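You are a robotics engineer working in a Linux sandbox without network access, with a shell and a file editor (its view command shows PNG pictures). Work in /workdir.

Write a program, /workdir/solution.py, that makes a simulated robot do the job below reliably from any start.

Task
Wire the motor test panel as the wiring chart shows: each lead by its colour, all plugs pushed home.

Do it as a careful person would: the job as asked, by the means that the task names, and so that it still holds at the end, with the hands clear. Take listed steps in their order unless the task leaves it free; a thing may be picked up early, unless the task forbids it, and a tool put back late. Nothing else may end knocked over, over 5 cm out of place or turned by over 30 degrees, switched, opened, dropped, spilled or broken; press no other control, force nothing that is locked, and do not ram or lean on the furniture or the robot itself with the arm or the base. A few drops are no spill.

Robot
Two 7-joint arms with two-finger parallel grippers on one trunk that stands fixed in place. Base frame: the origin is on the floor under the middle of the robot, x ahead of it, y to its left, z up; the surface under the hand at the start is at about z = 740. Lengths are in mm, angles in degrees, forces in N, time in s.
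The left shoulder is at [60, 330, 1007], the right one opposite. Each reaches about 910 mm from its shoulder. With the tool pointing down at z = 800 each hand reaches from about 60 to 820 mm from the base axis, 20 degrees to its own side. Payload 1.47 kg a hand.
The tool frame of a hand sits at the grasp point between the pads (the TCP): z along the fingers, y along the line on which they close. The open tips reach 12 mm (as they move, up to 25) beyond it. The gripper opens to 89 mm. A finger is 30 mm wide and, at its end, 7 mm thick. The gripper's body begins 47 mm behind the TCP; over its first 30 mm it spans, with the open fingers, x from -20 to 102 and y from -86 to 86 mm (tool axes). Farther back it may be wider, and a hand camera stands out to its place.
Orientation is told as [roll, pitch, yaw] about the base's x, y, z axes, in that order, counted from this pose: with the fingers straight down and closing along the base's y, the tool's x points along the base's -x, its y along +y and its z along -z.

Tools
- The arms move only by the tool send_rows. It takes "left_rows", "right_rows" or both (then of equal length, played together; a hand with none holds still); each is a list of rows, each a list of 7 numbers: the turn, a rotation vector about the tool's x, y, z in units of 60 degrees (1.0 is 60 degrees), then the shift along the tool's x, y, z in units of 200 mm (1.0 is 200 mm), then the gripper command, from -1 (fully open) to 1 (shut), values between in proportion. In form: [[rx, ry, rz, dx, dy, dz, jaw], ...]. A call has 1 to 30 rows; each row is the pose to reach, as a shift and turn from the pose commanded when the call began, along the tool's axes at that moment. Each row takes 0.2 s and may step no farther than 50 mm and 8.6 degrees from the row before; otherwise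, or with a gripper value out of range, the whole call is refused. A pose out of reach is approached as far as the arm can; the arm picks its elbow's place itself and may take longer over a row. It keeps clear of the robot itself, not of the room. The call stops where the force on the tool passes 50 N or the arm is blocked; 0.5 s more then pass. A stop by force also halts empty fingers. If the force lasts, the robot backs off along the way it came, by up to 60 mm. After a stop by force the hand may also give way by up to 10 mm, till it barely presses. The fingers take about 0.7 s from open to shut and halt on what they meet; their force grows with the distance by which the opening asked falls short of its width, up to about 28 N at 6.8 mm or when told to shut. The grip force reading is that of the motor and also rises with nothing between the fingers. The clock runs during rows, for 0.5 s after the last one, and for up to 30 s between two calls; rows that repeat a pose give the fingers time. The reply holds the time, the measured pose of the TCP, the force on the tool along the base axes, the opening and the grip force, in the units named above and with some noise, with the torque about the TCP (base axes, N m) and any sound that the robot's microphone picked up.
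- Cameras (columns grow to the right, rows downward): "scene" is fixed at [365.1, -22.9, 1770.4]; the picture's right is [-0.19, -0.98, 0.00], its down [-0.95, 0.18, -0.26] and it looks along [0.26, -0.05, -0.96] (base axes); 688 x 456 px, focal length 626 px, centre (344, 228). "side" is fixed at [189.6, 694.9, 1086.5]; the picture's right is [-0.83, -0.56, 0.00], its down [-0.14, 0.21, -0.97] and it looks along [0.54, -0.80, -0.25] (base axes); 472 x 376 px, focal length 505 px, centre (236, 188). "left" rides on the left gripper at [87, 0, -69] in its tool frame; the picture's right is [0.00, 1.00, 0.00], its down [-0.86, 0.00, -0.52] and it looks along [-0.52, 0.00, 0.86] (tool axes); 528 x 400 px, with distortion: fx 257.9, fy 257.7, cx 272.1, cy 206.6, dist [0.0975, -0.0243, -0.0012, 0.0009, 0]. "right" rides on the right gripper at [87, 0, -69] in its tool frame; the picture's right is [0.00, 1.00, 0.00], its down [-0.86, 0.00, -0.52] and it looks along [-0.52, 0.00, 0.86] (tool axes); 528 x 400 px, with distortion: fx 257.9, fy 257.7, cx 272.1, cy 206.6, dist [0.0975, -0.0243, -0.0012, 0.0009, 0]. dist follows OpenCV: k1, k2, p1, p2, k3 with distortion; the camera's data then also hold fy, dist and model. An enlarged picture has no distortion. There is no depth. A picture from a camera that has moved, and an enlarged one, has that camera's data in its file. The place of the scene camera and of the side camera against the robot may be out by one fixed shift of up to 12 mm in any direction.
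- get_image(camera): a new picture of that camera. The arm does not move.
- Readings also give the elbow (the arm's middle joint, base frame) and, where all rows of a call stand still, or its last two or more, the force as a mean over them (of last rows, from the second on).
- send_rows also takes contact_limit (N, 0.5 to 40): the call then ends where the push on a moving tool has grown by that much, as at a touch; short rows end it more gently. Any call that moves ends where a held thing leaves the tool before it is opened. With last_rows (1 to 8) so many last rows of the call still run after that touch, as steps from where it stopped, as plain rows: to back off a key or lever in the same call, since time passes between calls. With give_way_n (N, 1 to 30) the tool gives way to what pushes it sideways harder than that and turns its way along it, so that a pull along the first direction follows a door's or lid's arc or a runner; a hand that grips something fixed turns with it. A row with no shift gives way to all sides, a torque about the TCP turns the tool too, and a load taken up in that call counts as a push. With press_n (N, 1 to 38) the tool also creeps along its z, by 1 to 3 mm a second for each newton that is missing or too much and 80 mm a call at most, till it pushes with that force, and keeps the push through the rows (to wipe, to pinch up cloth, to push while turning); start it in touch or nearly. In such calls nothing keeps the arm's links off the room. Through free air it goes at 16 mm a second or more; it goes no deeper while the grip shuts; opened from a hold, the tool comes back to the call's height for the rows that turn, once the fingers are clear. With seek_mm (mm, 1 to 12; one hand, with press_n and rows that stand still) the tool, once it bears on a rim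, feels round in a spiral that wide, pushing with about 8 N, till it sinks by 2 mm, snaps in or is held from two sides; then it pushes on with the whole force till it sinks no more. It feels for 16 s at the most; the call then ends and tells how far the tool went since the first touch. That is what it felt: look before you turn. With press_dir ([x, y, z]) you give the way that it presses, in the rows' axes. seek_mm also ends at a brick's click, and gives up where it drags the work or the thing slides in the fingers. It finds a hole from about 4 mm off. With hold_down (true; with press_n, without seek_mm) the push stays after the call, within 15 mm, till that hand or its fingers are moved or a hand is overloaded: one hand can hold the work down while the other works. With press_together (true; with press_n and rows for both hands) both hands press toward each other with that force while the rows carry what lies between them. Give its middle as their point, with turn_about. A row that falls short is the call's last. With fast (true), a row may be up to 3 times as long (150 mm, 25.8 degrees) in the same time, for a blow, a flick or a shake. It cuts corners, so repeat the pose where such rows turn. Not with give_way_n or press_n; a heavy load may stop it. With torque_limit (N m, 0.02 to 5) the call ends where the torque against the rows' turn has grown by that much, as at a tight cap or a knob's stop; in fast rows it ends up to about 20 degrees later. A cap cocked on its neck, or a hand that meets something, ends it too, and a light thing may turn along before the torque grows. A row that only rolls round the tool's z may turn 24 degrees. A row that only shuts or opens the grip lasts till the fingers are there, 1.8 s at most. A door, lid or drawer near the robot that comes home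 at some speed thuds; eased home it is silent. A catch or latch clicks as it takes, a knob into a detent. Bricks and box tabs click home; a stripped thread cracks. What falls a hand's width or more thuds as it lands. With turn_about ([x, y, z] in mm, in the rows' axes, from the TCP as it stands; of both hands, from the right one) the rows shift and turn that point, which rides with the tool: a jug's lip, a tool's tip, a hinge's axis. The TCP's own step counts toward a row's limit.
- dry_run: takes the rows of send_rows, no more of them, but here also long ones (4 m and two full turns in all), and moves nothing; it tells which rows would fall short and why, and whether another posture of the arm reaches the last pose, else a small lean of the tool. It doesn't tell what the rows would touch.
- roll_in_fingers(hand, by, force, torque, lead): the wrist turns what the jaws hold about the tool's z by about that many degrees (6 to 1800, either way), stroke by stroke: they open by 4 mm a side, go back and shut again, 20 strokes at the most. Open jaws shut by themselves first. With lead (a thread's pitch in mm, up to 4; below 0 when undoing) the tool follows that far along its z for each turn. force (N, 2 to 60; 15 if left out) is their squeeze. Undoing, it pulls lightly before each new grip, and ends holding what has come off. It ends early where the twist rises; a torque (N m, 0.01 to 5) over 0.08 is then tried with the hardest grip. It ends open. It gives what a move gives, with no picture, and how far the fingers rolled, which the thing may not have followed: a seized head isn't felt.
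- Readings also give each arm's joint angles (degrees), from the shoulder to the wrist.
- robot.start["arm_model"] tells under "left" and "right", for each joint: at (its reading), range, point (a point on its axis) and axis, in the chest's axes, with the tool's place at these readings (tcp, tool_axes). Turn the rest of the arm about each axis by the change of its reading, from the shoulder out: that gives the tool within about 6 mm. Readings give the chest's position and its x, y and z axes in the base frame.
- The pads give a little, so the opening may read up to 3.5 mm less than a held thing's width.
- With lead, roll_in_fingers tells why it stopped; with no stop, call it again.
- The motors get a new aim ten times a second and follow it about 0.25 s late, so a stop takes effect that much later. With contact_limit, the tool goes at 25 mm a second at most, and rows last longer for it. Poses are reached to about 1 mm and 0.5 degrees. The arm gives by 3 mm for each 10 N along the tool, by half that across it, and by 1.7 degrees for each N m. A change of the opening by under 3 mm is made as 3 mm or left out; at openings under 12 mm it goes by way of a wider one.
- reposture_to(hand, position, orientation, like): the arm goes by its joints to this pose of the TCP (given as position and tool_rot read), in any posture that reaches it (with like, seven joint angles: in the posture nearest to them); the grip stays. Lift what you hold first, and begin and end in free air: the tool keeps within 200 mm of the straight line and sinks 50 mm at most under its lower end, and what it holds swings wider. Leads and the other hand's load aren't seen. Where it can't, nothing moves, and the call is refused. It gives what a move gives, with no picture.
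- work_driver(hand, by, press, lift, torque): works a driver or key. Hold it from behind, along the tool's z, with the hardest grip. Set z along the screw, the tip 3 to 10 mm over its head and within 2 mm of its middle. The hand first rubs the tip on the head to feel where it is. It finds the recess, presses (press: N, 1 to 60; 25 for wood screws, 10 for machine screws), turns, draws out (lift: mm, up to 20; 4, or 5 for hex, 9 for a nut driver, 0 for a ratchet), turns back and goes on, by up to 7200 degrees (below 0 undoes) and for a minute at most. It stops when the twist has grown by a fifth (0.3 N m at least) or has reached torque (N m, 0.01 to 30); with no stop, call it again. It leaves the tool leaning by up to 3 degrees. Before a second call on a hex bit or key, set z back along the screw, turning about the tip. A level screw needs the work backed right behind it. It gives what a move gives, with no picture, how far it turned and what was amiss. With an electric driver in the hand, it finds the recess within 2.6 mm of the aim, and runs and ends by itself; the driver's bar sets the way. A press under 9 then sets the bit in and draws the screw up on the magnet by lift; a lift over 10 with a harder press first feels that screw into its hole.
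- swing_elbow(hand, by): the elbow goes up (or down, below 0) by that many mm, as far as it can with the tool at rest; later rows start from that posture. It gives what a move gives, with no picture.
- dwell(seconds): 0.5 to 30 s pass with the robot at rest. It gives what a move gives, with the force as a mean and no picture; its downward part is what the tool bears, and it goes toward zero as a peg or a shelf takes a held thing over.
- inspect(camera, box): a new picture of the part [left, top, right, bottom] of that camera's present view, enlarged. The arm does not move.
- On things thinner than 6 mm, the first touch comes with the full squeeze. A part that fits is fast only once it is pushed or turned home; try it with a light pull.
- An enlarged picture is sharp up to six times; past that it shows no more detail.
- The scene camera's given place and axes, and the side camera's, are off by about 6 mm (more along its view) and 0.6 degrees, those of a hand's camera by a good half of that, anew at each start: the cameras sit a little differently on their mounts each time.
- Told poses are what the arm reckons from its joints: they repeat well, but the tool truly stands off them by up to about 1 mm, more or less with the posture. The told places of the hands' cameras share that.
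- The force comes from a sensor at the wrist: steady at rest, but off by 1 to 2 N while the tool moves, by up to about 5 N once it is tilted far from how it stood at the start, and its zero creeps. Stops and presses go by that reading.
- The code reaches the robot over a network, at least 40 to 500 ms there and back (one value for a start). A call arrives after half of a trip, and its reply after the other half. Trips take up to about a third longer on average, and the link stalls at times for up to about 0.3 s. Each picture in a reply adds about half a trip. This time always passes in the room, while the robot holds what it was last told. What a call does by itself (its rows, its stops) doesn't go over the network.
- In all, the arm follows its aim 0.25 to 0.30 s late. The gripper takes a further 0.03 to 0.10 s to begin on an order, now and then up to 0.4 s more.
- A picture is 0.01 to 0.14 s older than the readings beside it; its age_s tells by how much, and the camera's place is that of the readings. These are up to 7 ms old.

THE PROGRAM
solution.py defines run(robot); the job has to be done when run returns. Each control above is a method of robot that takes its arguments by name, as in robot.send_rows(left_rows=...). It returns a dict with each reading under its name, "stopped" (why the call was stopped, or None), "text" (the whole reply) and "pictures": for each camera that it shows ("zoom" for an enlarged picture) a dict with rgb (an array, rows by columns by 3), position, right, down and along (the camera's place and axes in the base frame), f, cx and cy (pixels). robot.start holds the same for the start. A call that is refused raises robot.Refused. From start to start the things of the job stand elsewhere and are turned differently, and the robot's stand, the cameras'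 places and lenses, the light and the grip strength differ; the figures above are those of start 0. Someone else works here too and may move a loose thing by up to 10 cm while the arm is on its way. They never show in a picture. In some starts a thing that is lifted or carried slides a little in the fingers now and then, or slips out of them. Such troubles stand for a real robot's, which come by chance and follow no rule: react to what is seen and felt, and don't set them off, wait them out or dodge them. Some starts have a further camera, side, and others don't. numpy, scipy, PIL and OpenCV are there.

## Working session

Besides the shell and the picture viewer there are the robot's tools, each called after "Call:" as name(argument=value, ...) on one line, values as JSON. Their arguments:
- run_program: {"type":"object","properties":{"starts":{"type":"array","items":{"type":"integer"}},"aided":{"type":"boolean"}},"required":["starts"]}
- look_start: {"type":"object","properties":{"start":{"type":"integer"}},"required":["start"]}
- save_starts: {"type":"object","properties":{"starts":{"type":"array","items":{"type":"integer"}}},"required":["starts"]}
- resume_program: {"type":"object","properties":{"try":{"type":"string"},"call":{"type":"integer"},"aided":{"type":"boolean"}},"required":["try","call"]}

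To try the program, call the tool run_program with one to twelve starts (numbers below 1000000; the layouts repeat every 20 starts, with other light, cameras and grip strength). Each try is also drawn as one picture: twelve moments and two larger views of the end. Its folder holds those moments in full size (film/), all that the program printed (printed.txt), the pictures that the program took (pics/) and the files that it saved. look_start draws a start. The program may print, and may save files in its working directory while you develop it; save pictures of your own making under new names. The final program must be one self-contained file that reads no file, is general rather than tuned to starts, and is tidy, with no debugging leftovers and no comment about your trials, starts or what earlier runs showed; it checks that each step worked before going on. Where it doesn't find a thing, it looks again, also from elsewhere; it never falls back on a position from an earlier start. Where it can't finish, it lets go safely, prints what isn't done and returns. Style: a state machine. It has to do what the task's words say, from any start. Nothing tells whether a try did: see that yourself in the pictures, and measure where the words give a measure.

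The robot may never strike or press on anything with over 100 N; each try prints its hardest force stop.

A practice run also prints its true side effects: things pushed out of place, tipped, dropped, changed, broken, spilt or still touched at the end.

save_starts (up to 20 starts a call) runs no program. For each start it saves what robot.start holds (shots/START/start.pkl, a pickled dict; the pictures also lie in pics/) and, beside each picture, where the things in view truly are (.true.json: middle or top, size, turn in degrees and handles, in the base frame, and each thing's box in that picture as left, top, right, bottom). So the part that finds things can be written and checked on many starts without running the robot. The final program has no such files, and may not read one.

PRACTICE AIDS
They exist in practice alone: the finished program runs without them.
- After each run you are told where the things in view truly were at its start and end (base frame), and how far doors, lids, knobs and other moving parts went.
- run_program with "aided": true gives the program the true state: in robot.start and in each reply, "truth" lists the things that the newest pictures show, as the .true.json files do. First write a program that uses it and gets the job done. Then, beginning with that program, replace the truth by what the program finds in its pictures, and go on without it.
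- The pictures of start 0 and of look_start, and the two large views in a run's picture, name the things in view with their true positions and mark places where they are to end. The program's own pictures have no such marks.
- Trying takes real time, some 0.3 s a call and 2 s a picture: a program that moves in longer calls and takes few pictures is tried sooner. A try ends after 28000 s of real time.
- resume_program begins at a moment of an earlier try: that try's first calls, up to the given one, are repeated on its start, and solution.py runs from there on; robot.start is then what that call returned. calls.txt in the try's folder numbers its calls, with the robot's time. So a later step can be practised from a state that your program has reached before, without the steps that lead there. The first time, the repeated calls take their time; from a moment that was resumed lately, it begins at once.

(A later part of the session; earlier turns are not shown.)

Call:
run_program(starts=[0,1,7,9], aided=true)

```text
start 0: the program ran to its end; ended at 1271 s after 820 calls; force stops 0; side effects: none; picture: runs/013_start0/film.png
truly, at the start (base frame, mm): red lead middle [609.0, -195.0, 750.0]; red plug middle [498.0, -177.0, 746.0], turned -90.0 degrees; red plug middle [498.0, -220.0, 746.0], turned -90.0 degrees; yellow lead middle [553.0, 120.0, 743.0]; yellow plug middle [474.0, 112.0, 746.0], turned -114.0 degrees; yellow plug middle [456.0, 73.0, 746.0], turned -114.0 degrees; blue lead middle [785.0, -288.0, 743.0]; blue plug middle [684.0, -234.0, 746.0], turned -107.0 degrees; blue plug middle [671.0, -275.0, 746.0], turned -107.0 degrees; green lead middle [710.0, -423.0, 743.0]; green plug middle [601.0, -389.0, 746.0], turned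 -96.0 degrees; green plug middle [596.0, -432.0, 746.0], turned -96.0 degrees; black lead middle [738.0, 336.0, 743.0]; black plug middle [630.0, 299.0, 746.0], turned -60.0 degrees; black plug middle [651.0, 262.0, 746.0], turned -60.0 degrees
truly, at the end (base frame, mm): red lead middle [683.0, -94.0, 819.0]; red plug middle [590.0, -59.0, 796.0], turned 144.0 degrees; red plug middle [690.0, -51.0, 796.0], turned -67.0 degrees; yellow lead middle [616.0, 17.0, 812.0]; yellow plug middle [690.0, 85.0, 798.0], turned -81.0 degrees; yellow plug middle [590.0, -101.0, 796.0], turned 26.0 degrees; blue lead middle [628.0, -94.0, 805.0]; blue plug middle [692.0, -203.0, 749.0], turned 36.0 degrees; blue plug middle [690.0, -103.0, 797.0], turned 23.0 degrees; green lead middle [626.0, -86.0, 840.0]; green plug middle [690.0, -145.0, 796.0], turned -38.0 degrees; green plug middle [590.0, 41.0, 798.0], turned -68.0 degrees; black lead middle [666.0, 36.0, 812.0]; black plug middle [590.0, -1.0, 796.0], turned 174.0 degrees; black plug middle [690.0, -9.0, 796.0], turned -110.0 degrees; melted brown coupler middle [572.0, 480.0, 747.0], turned -90.0 degrees

   spot 0.80 fit 0.85 at [ 643.  -314.4  745.8] h-132 p-2 err [ 1.   1.6 -0.2] tilt 90
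-- 1139s #745 PLAN green MOTOR IN
   plan right Grasp(angle=90, station=29.5, flipped=False, gap=26.0, cost=0.0) cost 12.0 [ 645.  -312.1  745.9] -132 -> (array([ 492.4, -275.8,  745.9]), -150)
-- 1139s #745 TAKE green MOTOR IN
   refit 0.86 moved [ 0.1 -0.5 -0.9] at [ 643.1 -314.8  745. ] h-132 p0 err [ 1.1  1.2 -1. ] tilt 90
   down: touched False short -0.0 off [ 0.2  0.8 -0. ]
   gap 12.5
   hold 0.84 tip [29.1 -0.7 23.9] angle 89.1 side -0.5 at [ 643.7 -314.5  789.8] h-132 p-0 err [ 1.7  1.5 -1.2] tilt 90
-- 1160s #756 LAY green MOTOR IN
   carry cost 0.1 to heading 210 top 814
   laid 0.00 moved [ 0.5  0.6 -0. ] at [ 490.3 -276.7  745.9] h-149 p0 err [-42.7 -17.7  -0.1] tilt 90
-- 1178s #766 FIND green MOTOR IN
   spot 0.86 fit 0.84 at [ 535.7 -256.5  745.6] h-170 p-2 err [-1.3  0.5 -0.4] tilt 90
-- 1182s #773 PLAN green MOTOR IN
   plan right Grasp(angle=42, station=29.5, flipped=False, gap=26.0, cost=1.2) cost 6.0 [ 538.7 -256.   745.7] -170 -> None
-- 1182s #773 TAKE green MOTOR IN
   refit 0.85 moved [ 0.6 -0.7 -0.2] at [ 536.3 -257.2  745.5] h-170 p0 err [-0.7 -0.2 -0.5] tilt 90
   down: touched True short -0.7 off [-0.3  0.  -0.7]
   gap 11.5
   hold 0.84 tip [13.5 -0.4 50.3] angle 43.0 side -0.0 at [ 536.6 -257.5  789.8] h-170 p1 err [-0.4 -0.5 -0.2] tilt 90
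-- 1205s #785 CARRY green MOTOR IN
   carry cost 1.6 to heading 135 top 928
-- 1226s #790 ENTER green MOTOR IN
   hold 0.72 tip [13.8 -0.6 50.2] angle 44.8 side -0.6 at [589.8  40.8 837.8] h152 p-88 err [ 0.8 -1.2 -0.2] tilt 0
   hole from 0: [0. 0. 0.]
   probe 0 0: at [-0.1 -0.6 -2.9] F [ 0.1 -0.9  0.4]
   probe 0 0: at [-0.1 -0.4 -4.7] F [-0.4 -1.2  2.4]
-- 1233s #796 PUSH green MOTOR IN
   push 4.7 F [-0.4 -1.2  2.4] 
   push 5.3 F [-1.  -1.7  4.7] 
   push 6.0 F [-1.4 -1.1  6.8] 
   push 8.2 F [ 0.5 -0.7  5.9] 
   push 9.6 F [-0.  -1.   7.3] 
   push 9.6 F [-0.2 -0.3  9.7] 
   push 9.6 F [-1.2 -1.1 12.6] 
   push 11.5 F [-0.7 -1.4 14.2] 
   push 11.9 F [-0.  -0.5 16.2] 
   push 12.5 F [-0.5 -0.9 18.2] 
   push 13.6 F [-0.9 -1.4 19.5] 
   push 14.3 F [-0.3 -1.7 21.4] 
   push 16.2 F [ 0.1 -0.6 21.8] 
   push 18.7 F [ 0.5 -0.2 21.4] 
-- 1251s #809 RELEASE green MOTOR IN
   snapped False free True at [589.3  41.2 795.9] h-180 p-90 err [-0.7  0.2 -2.1] tilt 1
-- 1268s #819 FINISH green MOTOR IN
Not done: the blue lead is not plugged into LAMP OUT.
Not done: the green lead is not plugged into MOTOR IN.

start 1: the program ran to its end; ended at 211 s after 141 calls; force stops 0; side effects: none; picture: runs/013_start1/film.png
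truly, at the start (base frame, mm): red lead middle [462.0, -313.0, 743.0]; red plug middle [368.0, -245.0, 746.0], turned -114.0 degrees; red plug middle [353.0, -286.0, 746.0], turned -115.0 degrees; yellow lead middle [462.0, 75.0, 747.0]; yellow plug middle [398.0, 59.0, 746.0], turned -118.0 degrees; yellow plug middle [378.0, 21.0, 746.0], turned -118.0 degrees; blue lead middle [667.0, -254.0, 743.0]; blue plug middle [552.0, -257.0, 746.0], turned -78.0 degrees; blue plug middle [562.0, -299.0, 746.0], turned -77.0 degrees; green lead middle [539.0, -320.0, 744.0]; green plug middle [428.0, -345.0, 746.0], turned -65.0 degrees; green plug middle [447.0, -391.0, 746.0], turned -58.0 degrees; black lead middle [528.0, 115.0, 743.0]; black plug middle [429.0, 172.0, 746.0], turned -109.0 degrees; black plug middle [415.0, 131.0, 746.0], turned -109.0 degrees; red scrap tray middle [562.0, 405.0, 755.0], turned -90.0 degrees
truly, at the end (base frame, mm): red lead middle [541.0, -158.0, 805.0]; red plug middle [590.0, -101.0, 796.0], turned -127.0 degrees; red plug middle [490.0, -109.0, 798.0], turned -26.0 degrees; yellow lead middle [462.0, 75.0, 747.0]; yellow plug middle [398.0, 59.0, 746.0], turned -118.0 degrees; yellow plug middle [378.0, 21.0, 746.0], turned -118.0 degrees; blue lead middle [668.0, -253.0, 744.0]; blue plug middle [554.0, -236.0, 746.0], turned -91.0 degrees; blue plug middle [560.0, -253.0, 752.0], turned -105.0 degrees; green lead middle [537.0, -220.0, 763.0]; green plug middle [435.0, -184.0, 749.0], turned -83.0 degrees; green plug middle [486.0, -131.0, 791.0], turned -161.0 degrees; black lead middle [528.0, 115.0, 743.0]; black plug middle [429.0, 172.0, 746.0], turned -109.0 degrees; black plug middle [415.0, 131.0, 746.0], turned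 -109.0 degrees; melted brown coupler middle [472.0, 430.0, 747.0], turned -90.0 degrees
.7] 
   push 9.4 F [ 0.1 -0.8  4.9] 
   push 10.3 F [-0.6 -0.9  7. ] 
   push 10.7 F [-1.6 -1.3  9.1] 
   push 11.5 F [-1.6 -0.6 11.4] 
   push 11.8 F [-1.9 -1.  13.9] 
   push 12.3 F [-0.9 -0.9 15.8] 
   push 15.5 F [-0.2 -0.5 14.4] heard: snap
-- 114s #78 RELEASE red SUPPLY OUT
   snapped True free True at [ 590.1 -101.8  795. ] h-180 p-90 err [ 0.1 -0.8 -1. ] tilt 1
-- 128s #86 CHOOSE red SUPPLY OUT
-- 128s #86 FIND red FUSE IN
   spot 0.83 fit 0.86 at [ 354.9 -276.   744.2] h-156 p0 err [-1.1 -0.  -1.8] tilt 90
-- 132s #93 PLAN red FUSE IN
   plan right Grasp(angle=35, station=29.5, flipped=False, gap=26.0, cost=0.0) cost 0.6 [ 357.6 -274.8  744.2] -156 -> None
-- 132s #93 TAKE red FUSE IN
   refit 0.86 moved [ 0.4 -0.6  0.1] at [ 355.2 -276.7  744.3] h-156 p0 err [-0.8 -0.7 -1.7] tilt 90
   down: touched True short 0.3 off [ 0.1 -0.5  0.3]
   gap 12.6
   hold 0.77 tip [ 7.8  0.1 51.1] angle 35.8 side 0.1 at [ 354.8 -276.9  789.4] h-156 p1 err [-1.2  0.1 -1.6] tilt 90
-- 150s #103 CARRY red FUSE IN
   carry cost 0.2 to heading 195 top 881
   posture off by 16.0 1.0
-- 164s #109 ENTER red FUSE IN
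   hold 0.71 tip [ 8.3 -0.2 50.9] angle 37.4 side -0.3 at [ 490.3 -109.   836.8] h-141 p-89 err [ 2.3  0.  -1.2] tilt 1
   hole from 3: [ 0.2 -0.2  0.3]
   probe 0 0: at [ 0.4 -0.2 -2. ] F [1.  1.  1.3]
   probe 0 0: at [ 0.3 -0.2 -5.2] F [0.1 0.7 2.8]
-- 174s #117 PUSH red FUSE IN
   push 5.2 F [0.1 0.7 2.8] 
   push 7.3 F [0.2 0.4 3.7] 
   push 9.1 F [0.2 0.1 3.6] 
   push 9.5 F [-0.8 -1.2  7.8] 
   push 11.2 F [-0.3 -0.8  8.1] 
   push 12.4 F [ 0.   0.2 10.5] 
   push 13.5 F [-0.8 -0.5 13.4] 
   push 13.6 F [-1.7 -1.5 16.8] 
   push 13.7 F [-1.8 -2.4 23.1] 
   push 13.7 F [-1.1 -1.1 26.7] 
   push 13.7 F [-2.4 -2.3 31.9] 
   push 13.5 F [-1.6 -0.9 35.5] 
   push 13.6 F [-1.2 -1.2 39.4] 
   push 13.7 F [-2.6 -2.8 44.3] 
-- 190s #130 RELEASE red FUSE IN
   snapped False free True at [ 490.5 -109.2  795.3] h-180 p-90 err [ 0.5 -0.2 -2.7] tilt 1
-- 206s #139 FINISH red FUSE IN
Not done: the red lead is not plugged into FUSE IN.
Not done: the blue lead is not plugged into METER IN.
Not done: the blue lead is not plugged into LAMP OUT.
Not done: the black lead is not plugged into SUPPLY IN.
Not done: the black lead is not plugged into MOTOR OUT.
Not done: the yellow lead is not plugged into LAMP IN.
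Not done: the yellow lead is not plugged into FUSE OUT.
Not done: the green lead is not plugged into METER OUT.
Not done: the green lead is not plugged into MOTOR IN.

start 7: the program ran to its end; ended at 361 s after 249 calls; force stops 0; side effects: none; picture: runs/013_start7/film.png
truly, at the start (base frame, mm): red lead middle [605.0, -280.0, 743.0]; red plug middle [511.0, -214.0, 746.0], turned -114.0 degrees; red plug middle [493.0, -254.0, 746.0], turned -114.0 degrees; yellow lead middle [702.0, 309.0, 743.0]; yellow plug middle [590.0, 286.0, 746.0], turned -67.0 degrees; yellow plug middle [606.0, 246.0, 746.0], turned -67.0 degrees; blue lead middle [548.0, -66.0, 743.0]; blue plug middle [471.0, -1.0, 746.0], turned -71.0 degrees; blue plug middle [484.0, -42.0, 746.0], turned -71.0 degrees; green lead middle [708.0, -310.0, 743.0]; green plug middle [597.0, -280.0, 746.0], turned -94.0 degrees; green plug middle [594.0, -322.0, 746.0], turned -95.0 degrees; black lead middle [607.0, 428.0, 743.0]; black plug middle [497.0, 396.0, 746.0], turned -63.0 degrees; black plug middle [517.0, 358.0, 746.0], turned -63.0 degrees; melted brown coupler middle [572.0, 580.0, 747.0], turned -90.0 degrees
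truly, at the end (base frame, mm): red lead middle [649.0, -1.0, 803.0]; red plug middle [690.0, 49.0, 796.0], turned -98.0 degrees; red plug middle [590.0, 41.0, 796.0], turned 46.0 degrees; yellow lead middle [702.0, 309.0, 743.0]; yellow plug middle [590.0, 286.0, 746.0], turned -67.0 degrees; yellow plug middle [606.0, 246.0, 746.0], turned -67.0 degrees; blue lead middle [634.0, -21.0, 791.0]; blue plug middle [496.0, 17.0, 747.0], turned 19.0 degrees; blue plug middle [690.0, -3.0, 798.0], turned 23.0 degrees; green lead middle [692.0, -120.0, 762.0]; green plug middle [580.0, -49.0, 761.0], turned -75.0 degrees; green plug middle [635.0, -260.0, 746.0], turned -29.0 degrees; black lead middle [607.0, 428.0, 743.0]; black plug middle [497.0, 396.0, 746.0], turned -63.0 degrees; black plug middle [517.0, 358.0, 746.0], turned -63.0 degrees
   gap 11.5
   hold 0.77 tip [28.1 -0.7 24.3] angle 89.0 side -1.1 at [485.7 -41.4 788. ] h-160 p-1 err [ 1.7  0.6 -3. ] tilt 90
-- 260s #184 LAY blue METER IN
   carry cost 0.3 to heading 269 top 815
   laid 0.82 moved [-1.1 -1.6 -0.9] at [ 489.2 -145.2  745.3] h-90 p4 err [-0.8 -0.2 -0.7] tilt 90
-- 275s #194 PLAN blue METER IN
   plan right Grasp(angle=35, station=29.5, flipped=False, gap=26.0, cost=0.0) cost 0.3 [ 489.2 -142.2  745.1] -90 -> None
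-- 275s #194 TAKE blue METER IN
   refit 0.85 moved [ 0.5 -0.1 -1.3] at [ 489.7 -145.4  744.1] h-90 p4 err [-0.3 -0.4 -1.9] tilt 90
   down: touched True short 0.8 off [-0.   0.6  0.8]
   gap 11.5
   hold 0.84 tip [ 6.8 -0.4 53.7] angle 35.6 side -0.1 at [ 489.6 -146.3  787. ] h-90 p4 err [ 0.6 -0.3 -3. ] tilt 90
-- 293s #205 CARRY blue METER IN
   carry cost 0.0 to heading 270 top 885
-- 307s #210 ENTER blue METER IN
   hold 0.66 tip [ 6.2  0.2 54.1] angle 35.5 side 0.4 at [689.7  -2.9 837.2] h158 p-90 err [-0.3  4.1 -0.8] tilt 3
   hole from 0: [0. 0. 0.]
   probe 0 0: at [ 0.5  0.1 -1. ] F [-0.9 -0.3  2.8]
   probe 0 0: at [ 0.2  0.6 -4.9] F [0.5 1.1 2.7]
-- 314s #216 PUSH blue METER IN
   push 4.9 F [0.5 1.1 2.7] 
   push 5.4 F [-0.1  0.8  4.7] 
   push 6.1 F [-1.6 -0.3  6.8] 
   push 6.9 F [-1.2 -0.1  8.4] 
   push 8.0 F [-0.3  0.4  8.9] 
   push 8.0 F [-1.5 -0.4 11.6] 
   push 8.1 F [-2.4 -0.9 14. ] 
   push 8.1 F [-2.3 -0.8 15.9] 
   push 8.2 F [-2.  -0.6 17.9] 
   push 8.3 F [-1.   0.7 19.6] 
   push 13.7 F [ 1.7  2.7 16.1] 
   push 15.0 F [-0.5  1.8 17. ] 
   push 15.4 F [-0.6  0.7 19.2] 
   push 16.0 F [-1.9  0.  21.6] 
   push 16.2 F [-3.7 -1.  24.6] 
   push 16.3 F [-0.5  0.6 25.1] 
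   push 16.7 F [-2.7 -1.5 28.9] 
   push 16.7 F [-2.1 -0.3 30.7] 
   push 16.7 F [-1.7 -0.  32.8] 
   push 16.9 F [-3.1 -0.8 35.3] 
   push 16.9 F [-0.7 -0.5 36.9] 
   push 16.9 F [-1.6 -0.  39.3] 
   push 17.0 F [-3.3 -0.9 42.1] 
-- 341s #238 RELEASE blue METER IN
   snapped False free True at [689.8  -2.9 796.1] h-180 p-90 err [-0.2  0.1 -1.9] tilt 1
-- 358s #248 FINISH blue METER IN
Not done: the blue lead is not plugged into METER IN.
Not done: the blue lead is not plugged into LAMP OUT.
Not done: the black lead is not plugged into SUPPLY IN.
Not done: the black lead is not plugged into MOTOR OUT.
Not done: the yellow lead is not plugged into LAMP IN.
Not done: the yellow lead is not plugged into FUSE OUT.
Not done: the green lead is not plugged into METER OUT.
Not done: the green lead is not plugged into MOTOR IN.

start 9: the program ran to its end; ended at 1119 s after 719 calls; force stops 0; side effects: none; picture: runs/013_start9/film.png
truly, at the start (base frame, mm): red lead middle [540.0, -189.0, 743.0]; red plug middle [442.0, -141.0, 746.0], turned -105.0 degrees; red plug middle [430.0, -182.0, 746.0], turned -105.0 degrees; yellow lead middle [515.0, 195.0, 743.0]; yellow plug middle [404.0, 214.0, 746.0], turned -93.0 degrees; yellow plug middle [402.0, 172.0, 746.0], turned -93.0 degrees; blue lead middle [722.0, -236.0, 743.0]; blue plug middle [624.0, -176.0, 746.0], turned -111.0 degrees; blue plug middle [609.0, -216.0, 746.0], turned -111.0 degrees; green lead middle [694.0, -350.0, 743.0]; green plug middle [581.0, -329.0, 746.0], turned -90.0 degrees; green plug middle [581.0, -372.0, 746.0], turned -90.0 degrees; black lead middle [601.0, 199.0, 743.0]; black plug middle [499.0, 241.0, 746.0], turned -109.0 degrees; black plug middle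 [485.0, 200.0, 746.0], turned -109.0 degrees; melted brown coupler middle [522.0, 530.0, 747.0], turned -90.0 degrees
truly, at the end (base frame, mm): red lead middle [630.0, -53.0, 819.0]; red plug middle [640.0, -1.0, 797.0], turned -112.0 degrees; red plug middle [540.0, -9.0, 796.0], turned -7.0 degrees; yellow lead middle [584.0, 69.0, 816.0]; yellow plug middle [640.0, 135.0, 796.0], turned -66.0 degrees; yellow plug middle [540.0, -51.0, 798.0], turned 128.0 degrees; blue lead middle [570.0, -42.0, 808.0]; blue plug middle [629.0, -146.0, 751.0], turned 33.0 degrees; blue plug middle [640.0, -53.0, 796.0], turned 39.0 degrees; green lead middle [582.0, -158.0, 781.0]; green plug middle [640.0, -96.0, 799.0], turned 22.0 degrees; green plug middle [553.0, -319.0, 746.0], turned -180.0 degrees; black lead middle [556.0, 84.0, 780.0]; black plug middle [640.0, 41.0, 796.0], turned -112.0 degrees; black plug middle [405.0, 22.0, 746.0], turned 122.0 degrees; melted brown coupler middle [522.0, 530.0, 747.0], turned -90.0 degrees
> (array([ 579.8, -225. ,  745.8]), 120)
-- 993s #644 TAKE green METER OUT
   refit 0.86 moved [-1.1  0.  -1.2] at [ 580.4 -329.3  744.3] h-180 p-0 err [-0.6 -0.3 -1.7] tilt 90
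   down: touched False short 0.1 off [0.4 0.4 0.1]
   gap 11.5
   hold 0.78 tip [-32.   -0.2  23.8] angle -90.8 side -0.2 at [ 577.9 -329.2  787.8] h-180 p0 err [-3.1  0.8 -2.2] tilt 90
-- 1012s #653 LAY green METER OUT
   carry cost 0.2 to heading -60 top 815
   laid 0.24 moved [-1.5 -9.7  0.2] at [ 576.2 -232.5  745.9] h134 p-2 err [-3.8 -4.5 -0.1] tilt 90
-- 1029s #663 FIND green METER OUT
   spot 0.89 fit 0.83 at [ 580.6 -228.   745.3] h150 p0 err [ 0.6 -0.  -0.7] tilt 90
   spot 0.85 fit 0.86 at [ 579.3 -373.4  746. ] h-175 p-0 err [0.3 0.6 0. ] tilt 90
-- 1032s #671 PLAN green METER OUT
   plan right Grasp(angle=42, station=29.5, flipped=False, gap=26.0, cost=1.2) cost 5.7 [ 583.2 -229.5  745.3] 150 -> None
-- 1032s #671 TAKE green METER OUT
   refit 0.83 moved [-0.5 -0.2 -0.4] at [ 580.1 -228.2  745. ] h150 p1 err [ 0.1 -0.2 -1. ] tilt 90
   down: touched True short 0.4 off [ 0.2 -0.1  0.4]
   gap 11.5
   hold 0.84 tip [13.8 -0.4 50.5] angle 44.1 side -0.1 at [ 579.7 -227.8  789.6] h149 p3 err [-0.3  0.2 -0.4] tilt 90
-- 1057s #683 CARRY green METER OUT
   carry cost 1.7 to heading 270 top 883
-- 1071s #688 ENTER green METER OUT
   hold 0.81 tip [13.  -1.1 50.8] angle 43.7 side -0.9 at [639.6 -94.7 836.9] h33 p-89 err [ 0.6  2.3 -0.1] tilt 2
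   hole from 1: [0.6 0.3 0.4]
   probe 0 0: at [ 0.4  0.7 -2.7] F [0.2 0.7 0.4]
   probe 0 0: at [ 0.5  0.8 -3.8] F [-1.1  0.1  3.2]
   probe 0 0: at [ 0.7  0.9 -6. ] F [0.2 1.1 4.7]
-- 1080s #695 PUSH green METER OUT
   push 6.0 F [0.2 1.1 4.7] 
   push 8.3 F [0.  0.5 4.2] 
   push 8.4 F [-1.7 -0.2  7.6] 
   push 9.0 F [-2.8 -0.5 10.3] 
   push 9.6 F [-2.  -0.  12.5] 
   push 10.0 F [-0.9 -0.2 14.1] 
   push 10.9 F [-1.5 -0.2 15.4] 
   push 11.2 F [-0.1  0.6 17.1] 
   push 12.4 F [-0.6  0.5 18.5] 
   push 13.1 F [-1.9 -0.1 20.9] 
   push 14.4 F [-1.4 -0.5 22. ] 
   push 14.8 F [-1.4 -0.2 23.5] 
   push 16.2 F [-1.7 -0.2 25. ] 
   push 18.7 F [-0.2 -0.1 24.3] 
-- 1098s #708 RELEASE green METER OUT
   snapped False free True at [640.6 -94.8 796.2] h-180 p-90 err [ 0.6  1.2 -2.8] tilt 1
-- 1116s #718 FINISH green METER OUT
Not done: the blue lead is not plugged into LAMP OUT.
Not done: the black lead is not plugged into MOTOR OUT.
Not done: the green lead is not plugged into METER OUT.
Not done: the green lead is not plugged into MOTOR IN.
```

```bash
cd /workdir && ls && ls src && wc -l src/*.py solution.py && cat mk.sh
```

```text
b1.py
b2.py
b3.py
b4.py
c1.py
c2.py
c3.py
c4.py
cal.pk
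common.py
e1.py
e2.py
e3.py
e4.py
e5.py
ld.py
lib0.py
mk.sh
mont.py
p1.py
pics
runs
shots
solution.py
src
start0
t1.py
t2.py
t3.out
t3.py
t4.py
t5.py
v
a_head.py
b_motion.py
c_view.py
d_panel.py
dev.py
e_survey.py
f_plugs.py
g_plan.py
h_job.py
x_collect.py
x_settle.py
   110 src/a_head.py
   373 src/b_motion.py
    84 src/c_view.py
    37 src/d_panel.py
    42 src/dev.py
    92 src/e_survey.py
   209 src/f_plugs.py
   272 src/g_plan.py
   395 src/h_job.py
    25 src/x_collect.py
    18 src/x_settle.py
  1614 solution.py
  3271 total
cd /workdir; cat src/[a-c]_*.py src/d_*.py src/[e-w]_*.py src/dev.py > solution.py; python3 -c "import solution"
```

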